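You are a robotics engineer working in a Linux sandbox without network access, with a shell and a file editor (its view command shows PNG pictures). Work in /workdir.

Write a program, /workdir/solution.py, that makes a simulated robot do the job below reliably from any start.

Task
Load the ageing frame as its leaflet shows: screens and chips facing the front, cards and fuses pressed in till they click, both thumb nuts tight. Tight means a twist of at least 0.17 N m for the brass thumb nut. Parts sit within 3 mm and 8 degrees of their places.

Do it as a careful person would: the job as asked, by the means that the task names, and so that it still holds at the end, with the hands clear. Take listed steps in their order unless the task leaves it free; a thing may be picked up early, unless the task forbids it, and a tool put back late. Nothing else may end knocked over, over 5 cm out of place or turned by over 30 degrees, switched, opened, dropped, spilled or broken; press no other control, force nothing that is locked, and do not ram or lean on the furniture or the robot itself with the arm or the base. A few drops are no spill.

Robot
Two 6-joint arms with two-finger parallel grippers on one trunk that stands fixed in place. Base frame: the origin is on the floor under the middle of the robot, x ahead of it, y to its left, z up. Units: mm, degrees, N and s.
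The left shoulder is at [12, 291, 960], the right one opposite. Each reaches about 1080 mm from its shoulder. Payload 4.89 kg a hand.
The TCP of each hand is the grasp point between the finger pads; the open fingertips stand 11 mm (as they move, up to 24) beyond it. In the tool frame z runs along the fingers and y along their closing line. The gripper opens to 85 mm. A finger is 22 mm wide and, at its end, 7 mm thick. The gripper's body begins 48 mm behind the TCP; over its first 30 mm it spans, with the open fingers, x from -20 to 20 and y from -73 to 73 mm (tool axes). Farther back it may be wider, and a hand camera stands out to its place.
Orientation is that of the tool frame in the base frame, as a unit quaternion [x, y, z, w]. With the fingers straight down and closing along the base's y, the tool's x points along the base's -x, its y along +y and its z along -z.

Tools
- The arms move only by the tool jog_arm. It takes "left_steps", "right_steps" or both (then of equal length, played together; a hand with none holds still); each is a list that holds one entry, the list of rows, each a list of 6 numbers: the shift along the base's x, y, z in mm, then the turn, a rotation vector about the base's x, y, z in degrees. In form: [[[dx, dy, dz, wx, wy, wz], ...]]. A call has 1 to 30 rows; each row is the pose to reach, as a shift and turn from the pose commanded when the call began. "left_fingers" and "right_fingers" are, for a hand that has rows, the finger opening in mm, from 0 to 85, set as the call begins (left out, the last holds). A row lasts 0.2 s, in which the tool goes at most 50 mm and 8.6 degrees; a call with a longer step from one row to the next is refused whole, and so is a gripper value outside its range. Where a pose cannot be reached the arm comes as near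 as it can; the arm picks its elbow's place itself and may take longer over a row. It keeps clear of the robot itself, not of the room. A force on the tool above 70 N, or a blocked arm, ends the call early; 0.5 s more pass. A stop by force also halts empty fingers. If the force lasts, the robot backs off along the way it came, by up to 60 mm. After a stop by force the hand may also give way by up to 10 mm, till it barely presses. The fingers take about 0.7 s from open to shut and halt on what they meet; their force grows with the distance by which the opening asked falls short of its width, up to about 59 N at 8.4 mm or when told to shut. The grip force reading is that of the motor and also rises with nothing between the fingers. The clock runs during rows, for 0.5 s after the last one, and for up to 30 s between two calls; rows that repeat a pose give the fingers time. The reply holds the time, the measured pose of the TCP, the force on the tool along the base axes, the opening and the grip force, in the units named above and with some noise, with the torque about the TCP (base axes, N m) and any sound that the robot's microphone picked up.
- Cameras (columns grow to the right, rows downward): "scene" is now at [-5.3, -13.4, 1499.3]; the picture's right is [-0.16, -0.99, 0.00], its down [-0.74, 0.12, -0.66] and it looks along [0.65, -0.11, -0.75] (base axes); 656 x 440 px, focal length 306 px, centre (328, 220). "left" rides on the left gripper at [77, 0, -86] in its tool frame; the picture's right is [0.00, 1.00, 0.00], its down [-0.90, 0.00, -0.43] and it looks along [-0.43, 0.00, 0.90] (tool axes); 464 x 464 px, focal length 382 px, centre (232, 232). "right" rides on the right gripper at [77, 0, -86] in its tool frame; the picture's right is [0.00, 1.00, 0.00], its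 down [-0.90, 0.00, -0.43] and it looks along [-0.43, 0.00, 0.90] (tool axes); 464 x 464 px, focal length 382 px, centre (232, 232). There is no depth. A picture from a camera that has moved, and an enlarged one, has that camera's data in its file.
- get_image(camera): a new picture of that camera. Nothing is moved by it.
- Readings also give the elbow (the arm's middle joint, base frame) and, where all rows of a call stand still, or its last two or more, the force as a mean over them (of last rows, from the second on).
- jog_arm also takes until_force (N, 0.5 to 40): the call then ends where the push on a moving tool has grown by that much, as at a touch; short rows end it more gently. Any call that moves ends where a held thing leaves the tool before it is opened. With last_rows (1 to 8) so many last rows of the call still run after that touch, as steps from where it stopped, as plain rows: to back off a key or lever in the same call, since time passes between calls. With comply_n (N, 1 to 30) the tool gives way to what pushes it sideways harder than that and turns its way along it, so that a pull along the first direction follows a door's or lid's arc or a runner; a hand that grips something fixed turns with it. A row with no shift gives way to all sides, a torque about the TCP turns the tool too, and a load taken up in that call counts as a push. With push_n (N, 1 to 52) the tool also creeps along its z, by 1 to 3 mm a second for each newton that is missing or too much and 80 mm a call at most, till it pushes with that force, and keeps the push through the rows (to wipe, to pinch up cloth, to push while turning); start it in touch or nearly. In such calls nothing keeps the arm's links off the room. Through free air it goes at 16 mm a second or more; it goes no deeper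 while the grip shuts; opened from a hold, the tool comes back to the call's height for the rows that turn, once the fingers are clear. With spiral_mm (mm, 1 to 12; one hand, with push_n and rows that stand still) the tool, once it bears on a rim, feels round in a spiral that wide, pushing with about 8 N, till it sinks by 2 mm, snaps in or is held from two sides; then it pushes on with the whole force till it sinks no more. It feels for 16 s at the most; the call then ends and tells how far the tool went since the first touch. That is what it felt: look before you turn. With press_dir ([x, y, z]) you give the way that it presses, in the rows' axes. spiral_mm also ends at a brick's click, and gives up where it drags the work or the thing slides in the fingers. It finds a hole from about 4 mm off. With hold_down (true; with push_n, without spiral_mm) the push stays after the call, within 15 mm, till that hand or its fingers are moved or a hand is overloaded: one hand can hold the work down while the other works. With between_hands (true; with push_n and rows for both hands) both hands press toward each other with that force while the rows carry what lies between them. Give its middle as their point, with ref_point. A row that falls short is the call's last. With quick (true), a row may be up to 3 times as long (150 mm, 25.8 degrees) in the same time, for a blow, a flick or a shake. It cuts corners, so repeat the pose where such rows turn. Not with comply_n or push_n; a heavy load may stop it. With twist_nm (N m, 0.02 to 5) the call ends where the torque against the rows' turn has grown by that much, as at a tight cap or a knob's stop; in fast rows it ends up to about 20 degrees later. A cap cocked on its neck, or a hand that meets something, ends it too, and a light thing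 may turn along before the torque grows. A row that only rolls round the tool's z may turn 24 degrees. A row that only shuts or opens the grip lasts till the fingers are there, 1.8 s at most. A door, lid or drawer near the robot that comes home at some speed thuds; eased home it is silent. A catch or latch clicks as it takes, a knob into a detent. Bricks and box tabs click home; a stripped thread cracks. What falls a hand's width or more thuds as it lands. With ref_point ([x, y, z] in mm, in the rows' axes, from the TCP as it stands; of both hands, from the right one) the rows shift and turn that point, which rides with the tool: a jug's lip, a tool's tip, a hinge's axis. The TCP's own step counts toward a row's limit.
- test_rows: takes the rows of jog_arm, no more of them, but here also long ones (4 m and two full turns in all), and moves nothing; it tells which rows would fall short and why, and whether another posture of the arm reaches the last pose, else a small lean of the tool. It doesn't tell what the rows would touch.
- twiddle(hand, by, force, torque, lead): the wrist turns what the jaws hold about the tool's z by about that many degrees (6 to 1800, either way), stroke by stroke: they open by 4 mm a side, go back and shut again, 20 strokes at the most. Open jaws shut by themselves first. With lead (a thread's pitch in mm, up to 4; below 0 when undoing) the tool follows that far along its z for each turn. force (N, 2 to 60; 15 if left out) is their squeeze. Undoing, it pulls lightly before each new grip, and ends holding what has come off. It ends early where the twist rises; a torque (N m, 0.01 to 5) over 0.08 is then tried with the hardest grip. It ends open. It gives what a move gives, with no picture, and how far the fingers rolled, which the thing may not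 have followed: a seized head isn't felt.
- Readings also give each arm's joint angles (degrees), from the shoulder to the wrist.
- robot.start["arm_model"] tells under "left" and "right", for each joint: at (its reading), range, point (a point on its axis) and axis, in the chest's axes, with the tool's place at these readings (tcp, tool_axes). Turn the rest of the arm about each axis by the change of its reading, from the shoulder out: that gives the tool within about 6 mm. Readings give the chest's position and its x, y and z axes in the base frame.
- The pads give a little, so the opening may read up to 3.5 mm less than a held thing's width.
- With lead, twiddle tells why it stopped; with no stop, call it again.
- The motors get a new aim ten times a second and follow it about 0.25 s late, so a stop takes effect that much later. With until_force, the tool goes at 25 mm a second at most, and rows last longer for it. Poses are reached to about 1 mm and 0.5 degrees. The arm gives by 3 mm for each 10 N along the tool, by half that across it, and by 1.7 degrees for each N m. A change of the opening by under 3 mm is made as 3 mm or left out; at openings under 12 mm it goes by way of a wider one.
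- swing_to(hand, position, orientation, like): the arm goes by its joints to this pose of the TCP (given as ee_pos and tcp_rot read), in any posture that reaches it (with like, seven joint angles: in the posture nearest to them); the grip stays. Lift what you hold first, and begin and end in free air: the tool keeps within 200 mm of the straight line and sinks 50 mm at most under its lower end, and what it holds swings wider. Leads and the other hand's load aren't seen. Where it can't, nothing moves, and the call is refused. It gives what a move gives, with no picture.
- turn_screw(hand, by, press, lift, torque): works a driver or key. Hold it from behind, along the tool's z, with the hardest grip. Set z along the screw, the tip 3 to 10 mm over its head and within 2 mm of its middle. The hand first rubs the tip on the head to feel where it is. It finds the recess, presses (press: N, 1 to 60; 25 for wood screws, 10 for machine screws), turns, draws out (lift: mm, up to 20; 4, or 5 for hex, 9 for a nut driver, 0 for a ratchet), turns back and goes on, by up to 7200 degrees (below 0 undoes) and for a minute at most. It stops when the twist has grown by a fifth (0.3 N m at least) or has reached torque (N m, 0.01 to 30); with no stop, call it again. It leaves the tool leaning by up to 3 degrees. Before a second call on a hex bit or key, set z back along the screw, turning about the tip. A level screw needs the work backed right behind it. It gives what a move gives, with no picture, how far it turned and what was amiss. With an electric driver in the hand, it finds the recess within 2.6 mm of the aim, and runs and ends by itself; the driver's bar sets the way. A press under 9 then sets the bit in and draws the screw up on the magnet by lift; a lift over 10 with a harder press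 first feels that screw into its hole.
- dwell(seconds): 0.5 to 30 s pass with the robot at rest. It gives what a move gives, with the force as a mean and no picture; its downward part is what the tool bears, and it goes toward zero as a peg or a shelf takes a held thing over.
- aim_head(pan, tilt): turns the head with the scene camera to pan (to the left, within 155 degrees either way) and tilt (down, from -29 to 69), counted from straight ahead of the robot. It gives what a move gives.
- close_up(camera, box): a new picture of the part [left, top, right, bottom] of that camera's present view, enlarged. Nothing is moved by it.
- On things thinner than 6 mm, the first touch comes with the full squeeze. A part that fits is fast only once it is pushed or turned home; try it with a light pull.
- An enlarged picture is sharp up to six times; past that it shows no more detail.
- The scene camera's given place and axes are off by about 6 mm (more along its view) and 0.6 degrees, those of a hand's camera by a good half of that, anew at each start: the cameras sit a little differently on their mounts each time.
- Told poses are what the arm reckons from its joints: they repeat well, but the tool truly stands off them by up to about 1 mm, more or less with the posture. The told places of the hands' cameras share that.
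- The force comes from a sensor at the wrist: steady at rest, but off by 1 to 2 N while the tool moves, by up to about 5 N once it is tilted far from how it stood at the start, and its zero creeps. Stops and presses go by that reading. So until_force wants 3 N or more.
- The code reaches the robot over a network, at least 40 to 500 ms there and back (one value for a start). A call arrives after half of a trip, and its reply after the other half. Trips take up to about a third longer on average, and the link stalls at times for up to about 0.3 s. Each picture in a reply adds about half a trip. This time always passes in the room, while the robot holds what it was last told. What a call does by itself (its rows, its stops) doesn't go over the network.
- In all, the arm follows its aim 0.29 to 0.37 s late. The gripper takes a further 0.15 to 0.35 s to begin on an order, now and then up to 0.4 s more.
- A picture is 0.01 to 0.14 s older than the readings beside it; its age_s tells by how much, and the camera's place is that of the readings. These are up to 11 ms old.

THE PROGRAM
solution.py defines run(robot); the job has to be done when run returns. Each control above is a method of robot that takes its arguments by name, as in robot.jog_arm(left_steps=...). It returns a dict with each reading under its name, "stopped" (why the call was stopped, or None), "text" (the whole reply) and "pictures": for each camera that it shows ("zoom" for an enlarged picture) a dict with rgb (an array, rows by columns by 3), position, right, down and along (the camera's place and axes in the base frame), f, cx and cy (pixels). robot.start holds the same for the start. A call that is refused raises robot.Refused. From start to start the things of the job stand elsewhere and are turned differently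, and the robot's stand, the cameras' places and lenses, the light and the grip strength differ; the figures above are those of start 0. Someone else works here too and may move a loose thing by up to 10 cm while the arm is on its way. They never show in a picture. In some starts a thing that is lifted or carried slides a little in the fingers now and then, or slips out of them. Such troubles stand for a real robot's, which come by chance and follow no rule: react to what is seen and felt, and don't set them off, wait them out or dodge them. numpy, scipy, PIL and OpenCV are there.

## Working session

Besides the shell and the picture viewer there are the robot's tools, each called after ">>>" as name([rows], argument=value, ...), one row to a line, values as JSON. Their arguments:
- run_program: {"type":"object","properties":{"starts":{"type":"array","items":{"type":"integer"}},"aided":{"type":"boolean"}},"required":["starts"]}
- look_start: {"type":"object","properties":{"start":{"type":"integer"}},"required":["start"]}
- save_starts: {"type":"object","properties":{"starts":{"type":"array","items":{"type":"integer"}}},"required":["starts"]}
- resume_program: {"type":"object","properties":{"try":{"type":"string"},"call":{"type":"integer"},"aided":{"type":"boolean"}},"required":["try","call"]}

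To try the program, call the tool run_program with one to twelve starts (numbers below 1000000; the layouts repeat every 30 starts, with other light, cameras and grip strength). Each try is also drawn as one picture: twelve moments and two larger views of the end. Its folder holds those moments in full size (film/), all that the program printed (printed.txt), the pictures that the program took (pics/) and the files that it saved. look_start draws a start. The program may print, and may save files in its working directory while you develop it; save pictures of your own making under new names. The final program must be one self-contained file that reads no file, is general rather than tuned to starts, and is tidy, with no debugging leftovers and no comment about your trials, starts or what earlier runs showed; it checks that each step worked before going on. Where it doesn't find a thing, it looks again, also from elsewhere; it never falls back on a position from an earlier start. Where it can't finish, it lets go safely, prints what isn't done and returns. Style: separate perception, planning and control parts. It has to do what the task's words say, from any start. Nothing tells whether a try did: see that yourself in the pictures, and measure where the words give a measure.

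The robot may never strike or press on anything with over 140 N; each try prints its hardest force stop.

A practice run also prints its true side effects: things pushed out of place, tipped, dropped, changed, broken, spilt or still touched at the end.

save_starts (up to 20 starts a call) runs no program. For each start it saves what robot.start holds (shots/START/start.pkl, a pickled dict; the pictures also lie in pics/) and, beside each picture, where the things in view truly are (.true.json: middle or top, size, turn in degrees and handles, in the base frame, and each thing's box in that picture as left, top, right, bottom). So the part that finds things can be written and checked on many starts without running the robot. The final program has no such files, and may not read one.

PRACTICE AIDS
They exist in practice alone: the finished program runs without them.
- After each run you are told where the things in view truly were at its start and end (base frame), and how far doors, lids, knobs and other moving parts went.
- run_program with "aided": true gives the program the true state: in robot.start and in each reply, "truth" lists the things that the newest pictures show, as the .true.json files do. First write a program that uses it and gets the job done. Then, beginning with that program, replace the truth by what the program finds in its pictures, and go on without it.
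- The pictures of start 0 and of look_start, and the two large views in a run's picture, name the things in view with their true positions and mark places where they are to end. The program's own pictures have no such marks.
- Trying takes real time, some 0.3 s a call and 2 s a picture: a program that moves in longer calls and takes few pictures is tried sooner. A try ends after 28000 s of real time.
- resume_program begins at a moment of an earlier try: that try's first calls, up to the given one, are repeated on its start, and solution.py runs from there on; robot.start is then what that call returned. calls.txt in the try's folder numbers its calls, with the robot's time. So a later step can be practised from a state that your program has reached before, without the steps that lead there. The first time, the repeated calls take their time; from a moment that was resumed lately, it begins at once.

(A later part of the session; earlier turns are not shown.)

```bash
cd /workdir; ls runs/042_start207 | head; ls runs/042_start207/pics | wc -l; cat src/74_station.py
```

```text
calls.txt
film
film.png
pics
printed.txt
solution.py
1150
class Station:
    """The robot at the bench: it takes its hands about, and keeps what is known of the bench up to date."""

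    def __init__(self, robot):
        self.link = Link(robot)
        self.arms = [Arm(self.link, side) for side in ("right", "left")]
        self.scene = Camera(self.link, "scene", self.arms)
        self.cameras = {arm: Camera(self.link, arm.side, self.arms, arm) for arm in self.arms}
        self.bench = self.planner = None

    def travel(self, arm, pose, opening=None, load=(), but=(), stride=45.0):
        """Takes a hand to a pose, over whatever is in the way; a load is carried low. Tells whether it arrived."""
        carrying = hand_solids(arm.width) + list(load) + ([] if opening is None else hand_solids(opening))
        obstacles = self.bench.obstacles(but, unknown=True) if self.bench else []
        route = find_route(arm.chain, arm.pose, pose, carrying, obstacles, BENCH_HEIGHT + (0 if load else 70))
        if route is None:
            log('NO ROUTE', arm.side, pose[:3, 3])  #dev
            return False
        up, across, down = paced(route[0], 20.0), paced(route[1], stride), paced(route[2], 20.0)
        if opening and clearance(carried(arm.pose, hand_solids(opening)), obstacles) < 10 and opening > arm.width + 3:
            return arm.follow(up) and arm.follow(across + across[-1:] + down, opening)
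        return arm.follow(up + up[-1:] + across + across[-1:] + down, opening)

    def park(self, arms):
        for arm in arms:
            pose = shift(380, np.copysign(400, arm.chain.points[0, 1]), 1100) @ FINGERS_DOWN
            if length(step_between(arm.pose, pose)) > 10 and not self.travel(arm, pose):
                arm.move(raised(arm.pose, 80), 15)
                self.travel(arm, pose)

    def call_up(self, arm):
        """Makes an arm ready for work, with the other one out of its way."""
        self.park([other for other in self.arms if other is not arm])
        if self.cameras[arm].mount is None:
            fit = self.calibrate(arm, self.socket_views(arm), (1, 1, 0.7, 0.15))
            arm.bias = self.bench.frame @ inverse(fit.pose)

    def socket_views(self, arm):
        """Pictures of the frame's sockets from several sides."""
        camera, frame, views = self.cameras[arm], self.bench.frame, []
        for x, spin, least_lean, distance in ((-70, 0, 0, 200), (80, 0, 0, 200), (6, 90, 0, 250), (6, 180, 25, 210),
                                              (-70, 180, 0, 200), (80, 180, 0, 200)):
            for lean in range(least_lean, 41, 10):
                pose = viewpoint(arm.chain, camera.seat, carry(frame, (x, 43, 0)), yaw_of(frame) + spin, lean, distance)
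                if arm.chain.solve(pose) is not None and self.travel(arm, pose, WIDE_OPEN):
                    views.append(camera.look())
                    break
        return views

    def calibrate(self, arm, views, frame_spread):
        """Finds the place of an arm's camera, and the frame as that arm reckons."""
        hiding = carried(self.bench.frame, STUDS) + [solid for thing in self.bench.things for solid in thing.solids()]
        fit, self.cameras[arm].mount = calibrate_on_frame(views, self.bench.frame, frame_spread, (4, 0.5), hiding)
        log('calibrated', arm.side, fit.pose[:3, 3], yaw_of(fit.pose), fit.values, fit.support)  #dev
        return fit

    def feel_top(self, arm, spot):
        """Height of a surface, by a light touch with the shut fingers; None if it isn't near where it was seen."""
        tool = spot @ FINGERS_DOWN @ shift(z=-tip_reach(0))
        if not self.travel(arm, raised(tool, 40), 0):
            return None
        arm.set_fingers(0)
        touched = arm.feel(raised(tool, 6), 4, 4.0) or arm.feel(raised(tool, -4), 4, 1.0)
        if touched:
            arm.press(6)
        off = arm.pose[2, 3] - tool[2, 3]
        log('feel top', touched, off)  #dev
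        arm.move(raised(arm.pose, 30), 8)
        return spot[2, 3] + off if touched and abs(off) < 2.5 else None

    def set_up(self):
        """Finds the frame. Where that fails, the head turns to look again."""
        pan, tilt = self.link.readings["head pan, tilt"]
        for aside in (0, 10, -25, 35, -60):
            self.park(self.arms)
            if aside:
                self.scene.aim(pan + aside, tilt)
            if self.locate_frame():
                return
        raise Trouble("the frame wasn't found")

    def locate_frame(self):
        """Finds the frame, first with the scene camera and then with a hand's, and calibrates both on it."""
        arm, view = self.arms[0], self.scene.look()
        ahead = view.on_plane(view.centre, BENCH_HEIGHT + FRAME_HEIGHT)
        frame, _ = find_frame([view], ahead, 399, range(-90, 91, 3), 3.0)
        view = self.scene.look(carry(frame, FRAME_BODY), 1.25)
        rough, score = find_frame([view], frame[:3, 3], 24, yaw_of(frame) + np.arange(-4, 4.1), 1.5)
        log('frame', rough[:3, 3], yaw_of(rough), score)  #dev
        if score < 0.5:
            return False
        self.bench = bench = Bench(rough)
        self.planner = Planner(bench, self.arms)
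        self.cameras[arm].mount = None
        views = self.socket_views(arm)
        if len(views) < 2:
            return False
        bench.frame, _ = find_frame(views, rough[:3, 3], 39, yaw_of(rough) + np.arange(-2, 2.1), 1.5)
        fit = self.calibrate(arm, views, (10, 10, 3, 1.5))
        if fit.support < 0.6:
            return False
        bench.frame = fit.pose
        top = self.feel_top(arm, bench.frame @ shift(0, -45))
        if top is not None:
            bench.frame = raised(bench.frame, top - bench.frame[2, 3])
            bench.frame = self.calibrate(arm, views, (3, 3, 0.05, 1.0)).pose
        apart = (bench.frame - rough)[:3, 3] @ view.told[:3, :3]
        _, self.scene.mount = calibrate_on_frame([view], bench.frame, (0.01,) * 4, (6, 0.6),
                                                 carried(bench.frame, STUDS), apart)
        return True

    def survey(self):
        """Finds the loose parts anew with the scene camera, and those that it misses with a hand's."""
        self.park(self.arms)
        bench = self.bench
        view = self.scene.look(carry(bench.ground, bench.AREA), tiles=2)
        if bench.leaflet is None:
            bench.leaflet = find_leaflet(view, bench)
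        bench.update(view, [kind for kind in KINDS if kind is not FUSE])
        if bench.fuse_rack is None:
            self.locate_fuse_rack(view)
        bench.update(view, [FUSE])
        self.search(view)
        bench.surveyed = True

    def locate_fuse_rack(self, view):
        """Looks closely at the places where the scene camera shows something like the fuses' rack."""
        bench = self.bench
        for rough in fuse_rack_candidates(view, bench):
            views = []
            for spins in ((0, 180), (90, -90)):
                camera = self.look_at(rough[:3, 3], 230, spins)
                if camera:
                    views.append(camera.look())
            fit, holders = refine_fuse_rack(views, rough, bench.obstacles())
            log('rack', bench.local(fit.pose[:3, 3]), fit.values, fit.support, holders)  #dev
            if fit.support + 0.1 * holders > 1.0:
                bench.fuse_rack = fit.pose
                return

    def look_at(self, point, distance, spins=(0, 90, -90, 180)):
        """Brings a hand's camera to bear on a point, and gives that camera, or None."""
        seats = {arm: camera.seat for arm, camera in self.cameras.items()}
        for arm, pose in self.planner.lookouts(point, distance, spins, seats):
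            self.call_up(arm)
            if self.travel(arm, pose, WIDE_OPEN):
                return self.cameras[arm]
        return None

    def search(self, overview):
        """Looks for missing parts with a hand's camera: at what an overview shows, where they were, then all over."""
        bench = self.bench
        self.follow_up(overview)
        while bench.lost:
            thing = bench.lost.pop()
            if thing.kind in bench.missing():
                bench.things.append(thing)
                self.study(thing)
        spots = list(carry(bench.ground, box((-260, -20, 220), (-110, 110), [0])))
        if bench.last_loss is not None:
            spots.append(np.r_[bench.last_loss[:2], bench.height])
            spots.sort(key=lambda spot: length(spot - bench.last_loss))
        for spins, spot in itertools.product(((0, 90, -90, 180), (180, -90, 90)), spots):
            if not bench.missing():
                break
            log('search', [kind.name for kind in bench.missing()], bench.local(spot))  #dev
            camera = self.look_at(spot, 380, spins)
            if camera:
                view = camera.look(tiles=2)
                bench.update(view, bench.missing())
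                self.follow_up(view)

    def follow_up(self, view):
        """Studies the parts that have just turned up, and then any patch of a missing part's colour."""
        bench = self.bench
        near = bench.frame[:3, 3] if bench.last_loss is None else bench.last_loss
        for thing in [thing for thing in bench.things if thing.doubtful and thing.kind is not FUSE]:
            self.study(thing)
        for kind in bench.missing():
            for spot in sorted(traces(view, kind, bench), key=lambda spot: length(spot - near))[:3]:
                thing = Thing(kind, shift(*spot - kind.centre))
                log('trace', kind.name, bench.local(spot))  #dev
                if kind in bench.missing() and not bench.is_decoy(thing):
                    bench.things.append(thing)
                    self.study(thing)

    def study(self, thing):
        """Looks at a part from several sides till its pose is beyond doubt, whichever way it lies."""
        bench, kind = self.bench, thing.kind
        views, fit = [], Fit(None, thing.pose)
        for spins in ((0, 180), (90, -90), (180, 0), (-90, 90)):
            pose = fit.pose if fit.support > 0.45 else thing.pose
            spot, reach = carry(pose, kind.centre), kind.span + 35
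            camera = self.look_at(spot, 380 if kind is BAR else 215, spins)
            if camera is None:
                continue
            views.append(camera.look(surroundings(Thing(kind, pose), 20) if fit.support > 0.8
                                     else spot + reach * np.r_[np.eye(3), -np.eye(3)]))
            if len(views) > 1:
                fit = any_pose(views, kind, pose, bench.obstacles([thing]), bench.of_colour(kind.cue, thing))
                log('study', kind.name, len(views), show(self, fit.pose), fit.support, fit.count, truth_off(self, Thing(kind, fit.pose)))  #dev
            enough = 0.8 if len(views) > 2 else 0.88 if kind is DISPLAY else 0.95
            nothing_there = len(views) == 3 and not fit.count
            if fit.support > enough or nothing_there:
                break
        if fit.support > 0.7:
            thing.pose, thing.views, thing.doubtful = bench.settled(kind, fit.pose, thing), views, False
        else:
            bench.dismiss(thing)

    def inspect(self, camera, thing):
        """Takes a close picture of a part and corrects its pose by it. Tells whether it lies as was thought."""
        bench, kind = self.bench, thing.kind
        view = camera.look(surroundings(thing, 16))
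        hiding = bench.obstacles([thing])
        fit = resting_pose([view], kind, thing.pose, hiding)
        log('inspect', kind.name, len(thing.views), show(self, fit.pose), 'moved', step_between(thing.pose, fit.pose), fit.support, fit.count)  #dev
        if fit.support < 0.45 and fit.count > 20:
            bench.lose(thing)
            bench.update(camera.look(tiles=2))
            return False
        if thing.views:
            together = resting_pose([view] + thing.views, kind, thing.pose, hiding)
            log('  together', step_between(thing.pose, together.pose), together.support, together.count)  #dev
            moved = length(carry(fit.pose, kind.middle) - thing.middle)
            thing.doubtful = together.support < 0.75 * fit.support or moved > 3
            fit = together
        else:
            thing.doubtful = fit.support < (0.65 if kind in (BAR, DISPLAY) else 0.87)
        if thing.doubtful:
            thing.views = []
        else:
            thing.pose = bench.settled(kind, fit.pose, thing)
            bench.note_holder(thing)
        return not thing.doubtful

    def check_seat(self, camera, thing):
        """Fits a part, in a new close picture, near the pose where it should sit."""
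        return seated_pose(camera.look(surroundings(thing, 16)), thing.kind, thing.pose, self.bench.obstacles([thing]))

    def review(self, seats):
        """Looks the filled seats over, closely where there is a doubt. Empties those whose part is out of place."""
        bench = self.bench
        self.park(self.arms)
        overview = self.scene.look(bench.over_frame, 1.1)
        for seat, thing in [(seat, seat.thing) for seat in seats if seat.thing]:
            fit = seated_pose(overview, thing.kind, thing.pose, bench.obstacles([thing]))
            log('review', seat.name, step_between(thing.pose, fit.pose), fit.support, fit.count)  #dev
            for spins in ((0, 180), (90, -90), (180, 0)):
                if fit.support > 0.45 and sits_at(thing.pose, fit.pose):
                    break
                camera = self.look_at(thing.middle, 220, spins)
                if camera:
                    fit = self.check_seat(camera, thing)
                    log('  closely', step_between(thing.pose, fit.pose), fit.support, fit.count)  #dev
            if fit.count > 20 and not (fit.support > 0.45 and sits_at(thing.pose, fit.pose)):
                print(f"{seat.name}: it is out of place")
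                seat.thing = None
                bench.lose(thing)
```

```bash
cd /workdir && cat src/76_trip.py src/80_job.py
```

```text
class Trip:
    """Carries out one move: takes the part, brings it to its target and leaves it there."""

    TIGHT = 0.25
    FUSE_CREEP = 0.6
    RETRY_SHIFTS = ((0, 0), (0.7, 0), (0, 0), (0, 0.9), (0, -0.9), (-0.9, 0))

    def __init__(self, station, move):
        self.station, self.bench, self.planner = station, station.bench, station.planner
        self.thing, self.kind, self.arm, self.grip = move.thing, move.thing.kind, move.arm, move.grip
        self.target, self.seat, self.makeshift = move.target, move.seat, move.makeshift
        self.camera = station.cameras[self.arm]
        self.held, self.sure = None, True

    def run(self):
        self.station.call_up(self.arm)
        self.sight()
        origin = self.thing.pose
        try:
            self.take()
            if self.seat and self.set_in():
                self.let_go()
                self.confirm()
            elif self.seat or not self.put_down(self.target):
                self.put_down(origin)
                self.fail("it didn't go in")
        finally:
            if self.held is not None:
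                self.abandon()

    def fail(self, reason):
        self.thing.failed.append(self.grip)
        raise Mishap(reason)

    def go_to_sighting(self, pose):
        place, opening = self.planner.sighting(self.arm, pose @ self.grip.pose, self.kind)
        return self.station.travel(self.arm, place, opening or self.grip.opening)

    def sight(self):
        """Looks at the part from near its grip, and makes sure that the grip still suits."""
        if not self.go_to_sighting(self.thing.pose):
            self.fail("there is no way to it")
        if not self.station.inspect(self.camera, self.thing):
            raise Mishap("it doesn't lie as it was last seen")
        pose = raised(self.thing.pose, 0.4 * self.grip.by_touch)
        if self.planner.holding_cost(self.arm, self.grip, pose, self.planner.obstacles(self.thing)) == np.inf:
            raise Mishap("the grip doesn't suit")

    def take(self):
        arm, grip, thing = self.arm, self.grip, self.thing
        tool = thing.pose @ grip.pose
        if not self.station.travel(arm, over(tool, 30), grip.opening):
            self.fail("there is no way to it")
        arm.settle(over(tool, 30))
        thing.views = []
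        for height, stride in ((6, 4.0), (-2.5 * grip.by_touch, 1.0)):
            if arm.feel(over(arm.pose, over(tool, height)[2, 3] - arm.pose[2, 3]), 4, stride):
                break
        short = arm.pose[2, 3] - tool[2, 3]
        gripped = short < 1.5 and grip.least_width < arm.set_fingers(0) < grip.width + 2.0
        slack = inverse(arm.pose) @ tool
        log('take', short, arm.width, slack[:3, 3], rotvec_of(slack))  #dev
        if not gripped:
            self.let_go()
            thing.doubtful = True
            self.fail("the fingers didn't get hold of it")
        self.held = nudge(np.r_[slack[:3, 3], rotvec_of(slack)] * (1, 0, 1, 0, 1, 0)) @ inverse(grip.pose)
        self.lift(14)

    @property
    def part(self):
        """The held part's pose."""
        return self.arm.pose @ self.held

    def height_over(self, pose):
        return self.part[2, 3] - pose[2, 3]

    def lift(self, height):
        self.arm.ease()
        self.arm.move(raised(self.arm.pose, height), 4)
        self.check_hold()

    def check_hold(self):
        if self.arm.width < self.grip.least_width:
            self.thing.pose = self.part
            self.bench.lose(self.thing)
            self.held = None
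            self.arm.ease()
            self.arm.move(raised(self.arm.pose, 40), 10, self.grip.opening)
            raise Mishap("it slipped out of the fingers")

    def hover_height(self, pose, entry):
        """The least height over a pose at which the hand and the part have room to move sideways."""
        solids = hand_solids(self.arm.width) + carried(self.held, self.kind.bulk)
        obstacles = self.bench.obstacles([self.thing])
        for height in entry + np.arange(8, 60, 6):
            if clearance(carried(raised(pose, height) @ inverse(self.held), solids), obstacles) >= 6.0:
                return height
        return entry + 8

    def bring(self, pose, height):
        """Carries the part to a height over a pose. Tells whether it arrived."""
        tool = raised(pose, height) @ inverse(self.held)
        arrived = (length(step_between(self.arm.pose, tool)) < 6
                   or self.station.travel(self.arm, tool, stride=35, load=carried(self.held, self.kind.bulk),
                                          but=[self.thing]))
        self.check_hold()
        return arrived

    def look_in_hand(self):
        """Measures how the part sits in the fingers, or finds that this isn't sure. Gives the hand's picture."""
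        arm, thing = self.arm, self.thing
        thing.pose = self.part
        points = surroundings(thing, 14)
        views = [self.camera.look(points), self.station.scene.look(points, 1.3)]
        fit = held_pose(views, self.kind, arm.pose, self.held, self.grip.width, self.bench.obstacles([thing]))
        log('in hand', fit.values, fit.support, fit.count, 'truth', truth_off(self.station, thing))  #dev
        self.sure = fit.support > 0.55 or fit.count < 20
        if fit.support > 0.55:
            thing.pose, self.held = fit.pose, inverse(arm.pose) @ fit.pose
        return views[0]

    def approach(self, pose, entry, strict=False):
        """Lines the part up over a pose and lowers it till it touches. Tells whether it got there.

        If strict, it only does so when it is sure how the part sits in the fingers.
        """
        arm, bench = self.arm, self.bench
        hover = self.hover_height(pose, entry)
        if not self.bring(pose, hover):
            return False
        view = self.look_in_hand()
        if strict and not self.sure:
            return False
        if self.kind is FUSE or self.kind in CARDS:
            frame = frame_as_seen(view, bench.frame, [each for thing in bench.things for each in thing.solids()])
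            log('frame as seen', frame.values, frame.support, frame.count)  #dev
            if frame.support > 0.7 and frame.count > 40:
                pose = frame.pose @ inverse(bench.frame) @ pose
        arm.settle(raised(pose, hover) @ inverse(self.held))
        log('above', show(self.station, self.part))  #dev
        for height, stride in ((entry + 2.5, 3.0), (-3.0, 1.0)):
            if arm.feel(raised(arm.pose, height - self.height_over(pose)), 4, stride):
                break
        log('contact', show(self.station, self.part))  #dev
        self.check_hold()
        return True

    def back_out(self, pose, entry):
        self.lift(max(self.hover_height(pose, entry) - self.height_over(pose), 3.0))

    def lies_at(self, pose, height):
        """Whether a new look shows the held part in line with a pose, and no higher over it than this."""
        self.look_in_hand()
        off = step_between(pose, self.part)
        log('lies at', off)  #dev
        return self.sure and length(off[:2]) < 2.5 and -2.5 < off[2] < height and length(off[3:]) < 6.0

    @property
    def clicked(self):
        return self.station.link.clicked

    def set_in(self):
        """Brings the part home in its seat. Tells whether it went in.

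        Under the hard push that a fuse needs the hand creeps away from the shoulder, so it starts a little short.
        """
        drive = self.push_in if self.seat.clicks else self.screw_down if self.kind is NUT else self.slip_in
        inward = -turn(Z * self.arm.chain.bearing(self.target[:3, 3]))[:3, :2]
        self.station.link.clicked = False
        for aside in np.add(self.RETRY_SHIFTS, (self.FUSE_CREEP * (self.kind is FUSE), 0)):
            aim = shift(*inward @ aside) @ self.target
            if self.approach(aim, self.seat.entry, strict=True) and drive(self.target, self.seat.entry):
                return True
            self.back_out(self.target, self.seat.entry)
        return False

    def push_in(self, pose, entry):
        """Pushes a card or a fuse into its socket. Tells whether it is in, with or without its click."""
        arm = self.arm
        for force, highest in ((12, entry + 3.0), (26, entry + 0.3), (40, entry)):
            if not self.clicked and self.height_over(pose) < highest:
                arm.shove(force, self.height_over(pose))
                log('push', force, show(self.station, self.part))  #dev
        arm.ease()
        log('eased', show(self.station, self.part))  #dev
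        self.check_hold()
        return self.clicked or (self.height_over(pose) < entry - 2.5 and self.lies_at(pose, entry - 2.5))

    def find_opening(self, pose, entry):
        """If the part bears on the rim of its hole or slot: pushes lightly, and then feels round for it."""
        for options in ({}, {"spiral_mm": 2.5}):
            if entry - 2.5 < self.height_over(pose) < entry + 3.0:
                self.arm.press(10, **options)
                self.arm.ease()
                log('opening', options, show(self.station, self.part))  #dev
                self.check_hold()

    def slip_in(self, pose, entry):
        """Lets a part down onto its pins or into its slot. Tells whether it is down."""
        self.find_opening(pose, entry)
        if self.height_over(pose) > 1.5:
            self.arm.feel(raised(self.arm.pose, -3 - self.height_over(pose)), 8, 1.0)
            log('deeper', show(self.station, self.part))  #dev
            self.check_hold()
        return self.lies_at(pose, min(entry - 2.5, 5.5))

    def screw_down(self, pose, entry):
        """Runs a nut down its stud. Tells whether it is tight; if it isn't, it is in the fingers again."""
        arm = self.arm
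        self.find_opening(pose, entry)
        height = self.height_over(pose)
        if height > entry - 2.5:
            return False
        for _ in range(6):
            reply = arm.twiddle(1800, self.TIGHT, THREAD_PITCH)
            height = max(height - THREAD_PITCH * reply["fingers rolled"] / 360, 0.0)
            log('twiddle', reply['stopped'], height, show(self.station, self.part))  #dev
            if "torque asked for" in (reply["stopped"] or "") and height < 2.5:
                return True
            if self.height_over(pose) > height + 1.5:
                arm.feel(raised(arm.pose, height - self.height_over(pose)), 5, 2.0)
        for _ in range(4):
            arm.twiddle(-1800, 2 * self.TIGHT, -THREAD_PITCH)
            if arm.width < self.grip.width + 2.5:
                return False
        self.let_go()
        raise Trouble("a thumb nut neither tightens nor comes off")

    def put_down(self, pose):
        """Leaves the part at a rest, or where it came from. Tells whether it did."""
        thing, kind = self.thing, self.kind
        entry = HOLDER_DEPTHS[kind] if stands_in_holder(kind, pose) and not self.makeshift else 0.0
        for _ in range(3):
            if self.approach(pose, max(entry, 4.0)) and (not entry or self.slip_in(pose, entry) or not self.sure):
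                thing.pose = self.bench.settled(kind, self.part, thing)
                as_planned = self.sure and self.height_over(pose) < 1.5 and not self.makeshift
                thing.doubtful = not as_planned or thing.lies and (kind is not FUSE or self.seat is not None)
                thing.failed, thing.cramped = thing.failed if self.seat else [], False
                self.let_go()
                return True
            self.back_out(pose, entry)
        return False

    def abandon(self):
        """Sets the part down on whatever is under it."""
        self.arm.ease()
        self.arm.feel(raised(self.arm.pose, self.bench.height - 2 - self.part[2, 3]), 5, 3.0)
        self.thing.pose, self.thing.doubtful = self.part, True
        self.let_go()

    def let_go(self):
        self.arm.ease()
        self.arm.set_fingers(self.grip.opening)
        self.held = None
        self.arm.move(over(self.arm.pose, 25), 6)

    def press_home(self):
        """Presses on the part's top with the shut fingers till it clicks. Tells whether it is home."""
        arm, pose = self.arm, self.thing.pose @ shift(z=self.kind.height)
        grip = self.planner.press_grip(arm, self.thing, pose)
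        if grip is None or not self.station.travel(arm, raised(pose, 20) @ grip.pose, 0):
            return False
        arm.settle(raised(pose, 15) @ grip.pose)
        home = (self.target @ shift(z=self.kind.height) @ grip.pose)[2, 3]
        if arm.feel(raised(arm.pose, home - 2 - arm.pose[2, 3]), 5, 1.5):
            for force in (26, 40, 40):
                if not self.clicked and arm.pose[2, 3] < home + self.seat.entry:
                    arm.shove(force, 5.0)
            arm.ease()
        proud = arm.pose[2, 3] - home
        log('pressed home', self.clicked, proud)  #dev
        arm.move(raised(arm.pose, 25), 6)
        return self.clicked or abs(proud) < 1.0

    def confirm(self):
        """Looks whether the part sits in its seat, and presses it home if it hasn't clicked yet."""
        thing = self.thing
        thing.pose = self.target
        self.go_to_sighting(self.target)
        fit = self.station.check_seat(self.camera, thing)
        off = step_between(self.target, fit.pose)
        log('seated', show(self.station, fit.pose), fit.support, truth_near(self.station, thing))  #dev
        unclicked = self.seat.clicks and not self.clicked
        if fit.support < (0.72 if unclicked else 0.6):
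            self.bench.lose(thing)
            raise Mishap("it isn't in its seat")
        thing.pose = fit.pose
        if not (sits_at(raised(self.target, off[2]), fit.pose) and self.press_home() if unclicked
                else sits_at(self.target, fit.pose)):
            self.fail("it doesn't sit right")
        thing.pose, thing.fitted, self.seat.thing = self.target, True, thing
# ======================================================================================================
# The job
# ======================================================================================================

class Job:
    MOVES_PER_SEAT = 24

    def __init__(self, robot):
        self.station = Station(robot)
        self.seats = leaflet_steps()

    def next_move(self, seat):
        """Plans the next move for a seat, after a new look at the bench if a part is missing or nothing suits."""
        station = self.station
        for second_look in (False, True):
            if second_look:
                station.bench.forget(seat.kind)
            if second_look or (station.bench.missing() and not station.bench.surveyed):
                station.survey()
            move = station.planner.plan(seat)
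            for thing in [move.thing] if move else station.bench.loose(seat.kind):
                if thing.doubtful:
                    station.study(thing)
                    return None
            if move:
                return move
        raise Trouble(f"no part for {seat.name} was found within reach")

    def work_on(self, seat):
        """Makes one move for a seat. Where things keep going wrong, it looks the frame and the bench over again."""
        seat.moves += 1
        if seat.moves > self.MOVES_PER_SEAT:
            raise Trouble(f"{seat.name} couldn't be fitted")
        try:
            dump_state(self)  #dev
            move = self.next_move(seat)
            dump_state(self)  #dev
            if move:
                log('MOVE', seat.name, 'seat' if move.seat else ('rest', show(self.station, move.target)), move.arm.side, move.grip.label, move.cost, 'from', show(self.station, move.thing.pose))  #dev
                Trip(self.station, move).run()
        except Mishap as mishap:
            print(f"{seat.name}: {mishap}")
            log('MISHAP', seat.name, str(mishap))  #dev
            seat.mishaps += 1
            if seat.mishaps % 3 == 0:
                self.station.review(self.seats)
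                self.station.survey()

    def undone(self):
        return [seat for seat in self.seats if not seat.thing]

    def run(self):
        try:
            self.station.set_up()
            while self.undone():
                self.work_on(self.undone()[0])
                if not self.undone():
                    self.station.review(self.seats)
        finally:
            self.station.park(self.station.arms)


def run(robot):
    robot = Logged(robot)  #dev
    job = Job(robot)
    try:
        job.run()
    except (Trouble, Mishap) as trouble:
        print(f"Stopped: {trouble}")
        log('STOPPED', str(trouble))  #dev
    undone = [seat.name for seat in job.undone()]
    print("Not done: " + ", ".join(undone) if undone else "The frame is loaded.")
```

View /workdir/runs/042_start207/film.png

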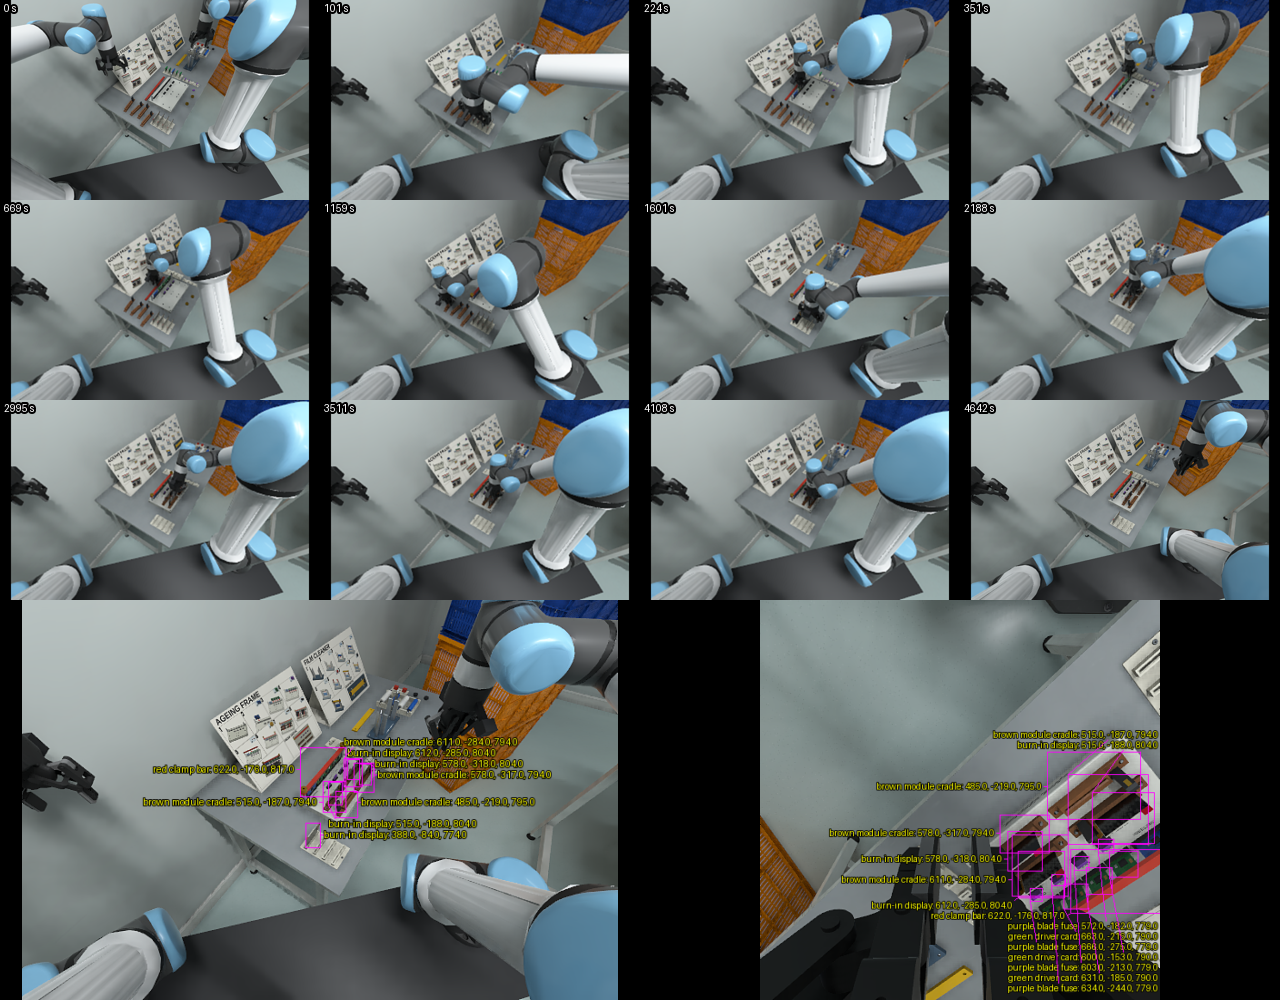

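```bash
cd /workdir && cat src/40_finding.py
```

```text
def from_above(views, points):
    """Brightness at a grid of points on a plane, as the mean over the views that show each."""
    total, weight = np.zeros(points.shape[:2]), np.full(points.shape[:2], 1e-3)
    for view in views:
        pixels = view.project(points).astype(np.float32)
        open_sight = (~view.blind_spots(points[0, 0, 2])).astype(np.float32)
        seen = cv2.remap(open_sight, pixels, None, cv2.INTER_LINEAR)
        total += seen * cv2.remap(view.cue("light") - np.median(view.cue("light")), pixels, None, cv2.INTER_LINEAR)
        weight += seen
    return (total / weight).astype(np.float32)


def find_frame(views, centre, radius, yaws, cell):
    """Rough pose of the frame: matches its white top and black sockets in the view from above."""
    def cells(half):
        return np.arange(-half, half + 0.1, cell)

    xs, ys = np.meshgrid(cells(FRAME_HALF[0] + 12), cells(FRAME_HALF[1] + 12))
    template = np.where((abs(xs) < FRAME_HALF[0]) & (abs(ys) < FRAME_HALF[1]), 0.0, -0.7)
    for socket in SOCKETS:
        low, high = socket.min(0), socket.max(0)
        template[(xs > low[0]) & (xs < high[0]) & (ys > low[1]) & (ys < high[1])] = -1.5
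    template = cv2.GaussianBlur(template.astype(np.float32), (0, 0), 1.0)
    xs, ys = np.meshgrid(cells(FRAME_HALF[0] + 12 + radius), cells(FRAME_HALF[1] + 12 + radius))
    grid = np.stack([xs, ys, np.full(xs.shape, 3.0)], -1)
    best_score, best_pose = -1.0, None
    for yaw in yaws:
        pose = placed(centre, yaw)
        matches = cv2.matchTemplate(from_above(views, carry(pose, grid)), template, cv2.TM_CCOEFF_NORMED)
        _, score, _, (column, row) = cv2.minMaxLoc(matches)
        if score > best_score:
            best_score, best_pose = score, pose @ shift(column * cell - radius, row * cell - radius)
    return best_pose, best_score


def calibrate_on_frame(views, frame, frame_spread, mount_spread, hiding, mount_shift=(0, 0, 0)):
    """Fits the frame's pose, and the error of a camera's told place, to the sockets' outlines."""
    fit = fit_outline(views, lambda eye: {"dark": SOCKETS}, lambda values: frame @ placed(values[:3], values[3]),
                      np.r_[frame_spread, np.repeat(mount_spread, 3)], (7, 5, 4, 3, 2, 1, 1), hiding,
                      lambda values, view: view.told @ nudge(values[4:]), np.r_[np.zeros(4), mount_shift, np.zeros(3)])
    return fit, nudge(fit.values[4:])


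def fuse_rack_candidates(view, bench, cell=2.0):
    """Rough poses of what looks like the fuses' rack, a narrow white plate square to the frame; the likeliest first."""
    low, high = bench.AREA.min(0), bench.AREA.max(0)
    xs, ys = np.meshgrid(np.arange(low[0], high[0], cell), np.arange(low[1], 150, cell))
    above = from_above([view], carry(bench.ground, np.stack([xs, ys, np.full(xs.shape, RACK_FLOOR)], -1)))
    half_x, half_y = FUSE_RACK[0].max(0)[:2]

    def at(image, offset):
        return ndimage.shift(image, -offset[1::-1] / cell, order=1, mode="nearest")

    def step(outward, distance, span):
        fall = np.clip(at(above, -3 * outward) - at(above, 3 * outward), -0.25, 0.25)
        window = np.where(outward[:2] == 0, int(span / cell) | 1, 1)
        return at(cv2.blur(fall, tuple(window.tolist())), outward * distance)

    scores = (np.minimum(step(X, half_x, 2 * half_y), step(-X, half_x, 2 * half_y))
              + 0.25 * (step(Y, half_y, 2 * half_x) + step(-Y, half_y, 2 * half_x)))
    scores[(abs(xs) < FRAME_HALF[0] + half_x) & (abs(ys) < FRAME_HALF[1] + half_y)] = 0
    peaks = np.argwhere((scores == ndimage.maximum_filter(scores, int(50 / cell))) & (scores > 0.08))
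    found = []
    for peak in map(tuple, peaks):
        fit, holders = refine_fuse_rack([view], bench.ground @ shift(xs[peak], ys[peak]), bench.obstacles())
        found.append((scores[peak] + 0.3 * fit.support + 0.1 * holders, fit.pose))
        log('rack candidate', bench.local(fit.pose[:3, 3]), scores[peak], fit.support, holders)  #dev
    return [pose for _, pose in sorted(found, key=lambda each: -each[0])[:5]]


def refine_fuse_rack(views, rack, hiding):
    """Fits the fuses' rack. Also counts the holders that show a standing fuse or an empty slot."""
    def standing(view, y):
        spots = carry(rack @ shift(0, y, FUSE_IN_HOLDER), FUSE.spots)
        return sample(view.cue(FUSE.cue), view.project(spots)).mean() > 0.6

    def empty(view, y):
        slot, *rims = (brightness(view, carry(rack, box(range(-5, 6), [y + aside], [11]))) for aside in (0, -4, 4))
        return min(rims) - slot > 0.25

    model = {"light": [FUSE_RACK_TOP], "dark": FUSE_RACK_SCREWS}
    for reaches in ((4, 3, 2), (2, 1)):
        fit = fit_outline(views, lambda eye: model, lambda values: rack @ placed((*values[:2], 0), values[2]),
                          (3, 3, 0.3), reaches, hiding + carried(rack, FUSE_RACK_HOLDERS), per_edge=20)
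        rack = fit.pose
        model[FUSE.cue] = [FUSE.coloured[0] + (0, y, FUSE_IN_HOLDER) for y in FUSE_HOLDERS
                           if all(standing(view, y) for view in views)]
    return fit, sum(any(standing(view, y) or empty(view, y) for view in views) for y in FUSE_HOLDERS)


def find_leaflet(view, bench):
    """Pose of the leaflet that stands behind the frame, by the step in brightness along its lower edges."""
    half, lean = LEAFLET_WIDTH / 2, turn(X * -LEAFLET_LEAN)
    edges = [(np.linspace((-half, 0, 0), (half, 0, 0), 30), Z)]
    edges += [(np.linspace((side * half, 0, 5), (side * half, 0, 70), 8), -side * X) for side in (-1, 1)]
    offsets = box(np.arange(-150, 150, 4.0), np.arange(130, 330, 3.0), [0]) @ bench.ground[:3, :3].T
    best_score, best_pose = 0.0, None
    for yaw in np.arange(-9, 9.1, 1.5):
        pose, score = bench.ground @ turn(Z * yaw), 0.0
        for points, inward in edges:
            inside, outside = (sample(view.cue("light"), view.project(offsets[:, None] + carry(pose @ lean, each)))
                               for each in (points + 3.5 * inward, points - 3.5 * inward))
            score = score + np.clip(inside - outside, -0.3, 0.3).mean(1) * (1.0 if inward is Z else 0.4)
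        if score.max() > best_score:
            best_score, best_pose = score.max(), shift(*offsets[score.argmax()]) @ pose
    log('leaflet', bench.local(best_pose[:3, 3]), yaw_of(best_pose), best_score)  #dev
    return best_pose if best_score > 0.2 else None


def stands_in_holder(kind, pose):
    return (kind in HOLDERS or kind is FUSE) and (tilt_of(pose) < 30 or kind is DISPLAY and pose[2, 0] > 0.98)


def match_part(view, kind, evidence, anchor, stances, bench):
    """Best place for a part round a pixel. evidence is 1 on its colour, -1 off it and 0 where hidden."""
    best_score, best_pose = -1.0, None
    for stance in stances:
        rise = carry(stance, kind.middle)[2]
        spot = view.on_plane(anchor, bench.height + rise)
        if not stands_in_holder(kind, stance):
            spot = view.on_plane(anchor, bench.support(spot) + rise)
        pose = shift(*(spot - carry(stance, kind.middle))) @ stance
        outlines = [view.hull(solid)[1] for solid in carried(pose, kind.coloured)]
        low, high = np.concatenate(outlines).min(0), np.concatenate(outlines).max(0)
        coarse = max(1, int(length(high - low) / 70))
        border = max(2, int(2.5 * view.scale_at(spot) / coarse))
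        corner = np.floor(low / coarse).astype(int) - border
        body = np.zeros(np.ceil(high / coarse).astype(int)[::-1] + border + 1 - corner[::-1], np.uint8)
        for k, outline in enumerate(outlines):
            cv2.fillConvexPoly(body, np.round(((outline + 0.5) / coarse - 0.5 - corner) * 16).astype(np.int32), 1,
                               shift=4)
            if k < len(kind.badge):
                badge = body.copy()
        ring = cv2.dilate(body, np.ones((2 * border + 1,) * 2, np.uint8)) - body
        template = (badge / max(badge.sum(), 1) - 0.4 * ring / max(ring.sum(), 1)).astype(np.float32)
        slack = int(0.6 * max(body.shape))
        to_window = np.array([[1 / coarse, 0, 0.5 / coarse - 0.5 - corner[0] + slack],
                              [0, 1 / coarse, 0.5 / coarse - 0.5 - corner[1] + slack]])
        window = cv2.warpAffine(evidence, to_window, (body.shape[1] + 2 * slack, body.shape[0] + 2 * slack))
        _, score, _, peak = cv2.minMaxLoc(cv2.matchTemplate(window, template, cv2.TM_CCORR))
        if score / 1.4 > best_score:
            found = view.on_plane(anchor + (np.array(peak) - slack) * coarse, spot[2])
            best_score, best_pose = score / 1.4, shift(*(found - spot)) @ pose
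    return best_pose, best_score


def strange_patches(view, kind, bench):
    """The patches of a kind's colour that no known part explains, largest first; and the evidence for matching them."""
    known = view.silhouette(bench.of_colour(kind.cue))
    hidden = view.blind_spots(bench.height) | ndimage.binary_dilation(known, iterations=2)
    colour = (view.cue(kind.cue) > 0.5) & ~hidden
    labels = ndimage.label(colour)[0]
    patches = [np.argwhere(labels[window] == k + 1)[:, ::-1] + (window[1].start, window[0].start)
               for k, window in enumerate(ndimage.find_objects(labels))]
    return sorted(patches, key=len, reverse=True)[:40], np.where(hidden, 0, np.where(colour, 1, -1)).astype(np.float32)


def anchor_of(view, kind, bench, pixels):
    """The middle pixel and the rough place of a patch that may be a part on the bench; else None for both."""
    if len(pixels) >= 10:
        anchor = pixels[np.argmin(np.linalg.norm(pixels - pixels.mean(0), axis=1))].astype(float)
        spot = view.on_plane(anchor, bench.height + kind.middle[2])
        face = np.prod(np.sort(np.ptp(np.concatenate(kind.badge), axis=0))[1:])
        if 0.15 * face < len(pixels) / view.scale_at(spot) ** 2 < 16 * face and bench.is_work_area(view, spot):
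            return anchor, spot
    return None, None


def find_parts(view, kind, bench):
    """Rough poses, with their scores, of the parts of one kind that a picture shows at rest besides the known ones."""
    patches, evidence = strange_patches(view, kind, bench)
    found = []
    for pixels in patches:
        for _ in range(kind.count):
            anchor, spot = anchor_of(view, kind, bench, pixels[evidence[pixels[:, 1], pixels[:, 0]] > 0])
            if anchor is None:
                break
            pose, score = match_part(view, kind, evidence, anchor, bench.stances(kind, spot), bench)
            if score < 0.5:
                break
            found.append((pose, score))
            evidence[ndimage.binary_dilation(view.silhouette(carried(pose, kind.coloured)), np.ones((3, 3)))] = 0
    return found


def traces(view, kind, bench):
    """Rough places of what may be parts of one kind in any attitude, besides the known ones."""
    anchors = [anchor_of(view, kind, bench, pixels)[0] for pixels in strange_patches(view, kind, bench)[0]]
    return [view.on_plane(anchor, bench.support(view.on_plane(anchor, bench.height + FRAME_HEIGHT)) + 12)
            for anchor in anchors if anchor is not None]


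def colour_shown(view, kind, pose, hiding):
    """What share of a part is in sight, and on what share of that its colour shows."""
    points = carry(pose, kind.spots)
    seen = view.sees(points, hiding)
    if kind is DISPLAY and abs(carry(inverse(pose), view.eye)[1]) < 0.12 * length(view.eye - points[0]):
        seen[:] = False
    shown = sample(view.cue(kind.cue), view.project(points[seen])) > 0.4
    return float(seen.mean()), float(shown.sum() / max(len(shown), 1))


def refine_part(views, kind, pose, pivot, spread, hiding=(), reaches=(5, 3, 2, 1, 1), **options):
    """Fits a part's exact pose. spread is the doubt about its shift and turn along the pivot's axes."""
    in_pivot = inverse(pivot) @ pose
    return fit_outline(views, kind.model, lambda values: pivot @ nudge(values) @ in_pivot, spread, reaches,
                       list(hiding) + (carried(pose, kind.plain) if kind in (CRADLE, FUSE) else []), **options)


def brightness(view, points):
    seen = view.sees(points)
    return float(np.median(sample(view.cue("light"), view.project(points[seen])))) if seen.any() else np.nan


def facing(view, kind, pose, hiding):
    """How well a picture shows what tells a part from its twin: a cradle's post, a card's chip, a fuse's blades."""
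    hiding = hiding + carried(pose, kind.bulk[:1])
    if kind is CRADLE:
        return -brightness(view, carry(pose, filling(kind.plain[0])))
    if kind in CARDS:
        eye, points = carry(inverse(pose), view.eye), carry(pose, filling(CARD_CHIP))
        bare = np.where(sample(view.cue(kind.cue), view.project(points)) > 0.3, 0.5, -0.5) * view.sees(points, hiding)
        return bare.mean() * np.clip(4 * eye[1] / length(eye), -1, 1) ** 3
    if kind is BAR:
        return pose[2, 2]
    if kind is NUT:
        collar = carry(pose, cylinder(0, 0, 4, [2], 8))
        shown = np.mean((sample(view.cue(kind.cue), view.project(collar)) - 0.5) * view.sees(collar))
        return pose[2, 2] + shown - 3 * (clearance([carry(pose, block(0, 0, 8, 8, (0, 4)))], hiding[:-1], 1.0) < -2)
    across, sides = np.arange(-10, 10.1, 0.25), np.unique(np.array(FUSE_BLADES)[..., 0])
    points = carry(pose, box(across, [0], (1.5, 2.5, 3.5, 4.5)))
    if view.sees(points, hiding).mean() < 0.5:
        return 0.0
    levels = sample(view.cue("light"), view.project(points)).reshape(len(across), -1)
    steps = np.log(ndimage.maximum_filter1d(np.abs(np.median(levels[4:] - levels[:-4], axis=1)), 3) / 0.06 + 0.33)
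    blades = carry(pose, np.concatenate([filling(blade) for blade in FUSE_BLADES]))
    on_body = np.mean((sample(view.cue(kind.cue), view.project(blades)) > 0.9) & view.sees(blades, hiding))
    return max(np.interp(sides + aside, across[2:-2], steps).mean() for aside in np.arange(-2, 2.1, 0.25)) - 4 * on_body


def told_from_twin(views, kind, rough, spread, hiding):
    """Fits a part near a rough pose, either way round."""
    pivot = placed(carry(rough, kind.middle), yaw_of(rough))
    first, second = (refine_part(views, kind, pose, pivot, spread, hiding) for pose in (rough, rough @ kind.twin))
    lead = np.nansum([facing(view, kind, second.pose, hiding) - facing(view, kind, first.pose, hiding)
                      for view in views])
    log('facing', kind.name, lead, first.support, second.support, [(facing(v, kind, first.pose, hiding), facing(v, kind, second.pose, hiding)) for v in views])  #dev
    return second if lead + second.support - first.support > 0 else first


def resting_pose(views, kind, rough, hiding):
    """Exact pose of a part that rests somewhere. Two views also give its slant."""
    upright = tilt_of(rough) < 45
    spread = (5, 5, 0.2, 0.2, 0.2, 6) if upright else (5, 5, 0.5, 3, 3, 8)
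    if kind in HOLDERS and upright:
        spread = (5, 5, 0.2, 2.5, 0.5, 1.5)
    if len(views) > 1:
        spread = (5, 5, 3, 10, 10, 8)
    elif kind is CRADLE or kind is FUSE and not upright:
        return told_from_twin(views, kind, rough, spread, hiding)
    return refine_part(views, kind, rough, placed(carry(rough, kind.middle), yaw_of(rough)), spread, hiding)


def held_pose(views, kind, tool, held, width, hiding):
    """Pose of a part between the pads: about where it was taken, unless it shows to have slid in their plane.

    views are the hand's picture and the scene's. Each camera's place is corrected a little along with it.
    """
    pivot, pose = tool @ shift(z=tip_reach(width) - 5), tool @ held
    places = [view.pose for view in views]

    def camera(values, view):
        k = views.index(view)
        return places[k] @ shift(*values[6 + 2 * k:8 + 2 * k])

    def fitted(spread, reaches, start=(0, 0, 0)):
        return refine_part(views, kind, pose, pivot, np.r_[spread, 0.4, 0.1, 0.45, 0.45], hiding, reaches,
                           camera=camera, per_edge=12, start=np.r_[start[0], 0, start[1], 0, start[2], np.zeros(5)])

    best = taken = fitted((0.3, 0.05, 0.3, 1.0, 0.6, 0.4), (1.5, 1, 1))
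    slid = max((fitted((1.5, 0.05, 3.5, 1.0, 4.0, 0.4), (3, 2, 1, 1), start)
                for start in itertools.product((0, 3, -3), (0, 4, 8, -3), (0, 8, -8))), key=lambda fit: fit.merit)
    log('  as taken', taken.values, taken.support, taken.count, taken.merit)  #dev
    log('  slid', slid.values, slid.support, slid.count, slid.merit)  #dev
    if slid.merit > taken.merit + 4:
        best = slid
    for view in views:
        view.pose = camera(best.values, view)
    return best


def seated_pose(view, kind, place, hiding):
    """Pose of a part that should sit at a place: just there, unless it shows to be off."""
    there, off = (refine_part([view], kind, place, place @ shift(*kind.middle), spread, hiding, reaches, per_edge=12)
                  for spread, reaches in (((0.7, 0.7, 0.6, 1, 1, 0.6), (1.5, 1, 1)),
                                          ((3, 2, 3, 2, 4, 1.5), (5, 3, 2, 1, 1))))
    return off if off.merit > there.merit + 2 else there


def sits_at(place, pose):
    """Whether a part's pose is within the job's tolerance of its place."""
    off = step_between(place, pose)
    return length(off[:3]) < 3.0 and length(off[3:]) < 7.0


def frame_as_seen(view, frame, hiding):
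    """The frame's pose by the sockets in one picture, which cancels that camera's errors."""
    pivot = placed(view.on_plane(view.size / 2, frame[2, 3]), yaw_of(frame))
    in_pivot = inverse(pivot) @ frame
    return fit_outline([view], lambda eye: {"dark": SOCKETS},
                       lambda values: pivot @ placed((*values[:2], 0), values[2]) @ in_pivot,
                       (1, 1, 0.2), (2, 1, 1), hiding)
```

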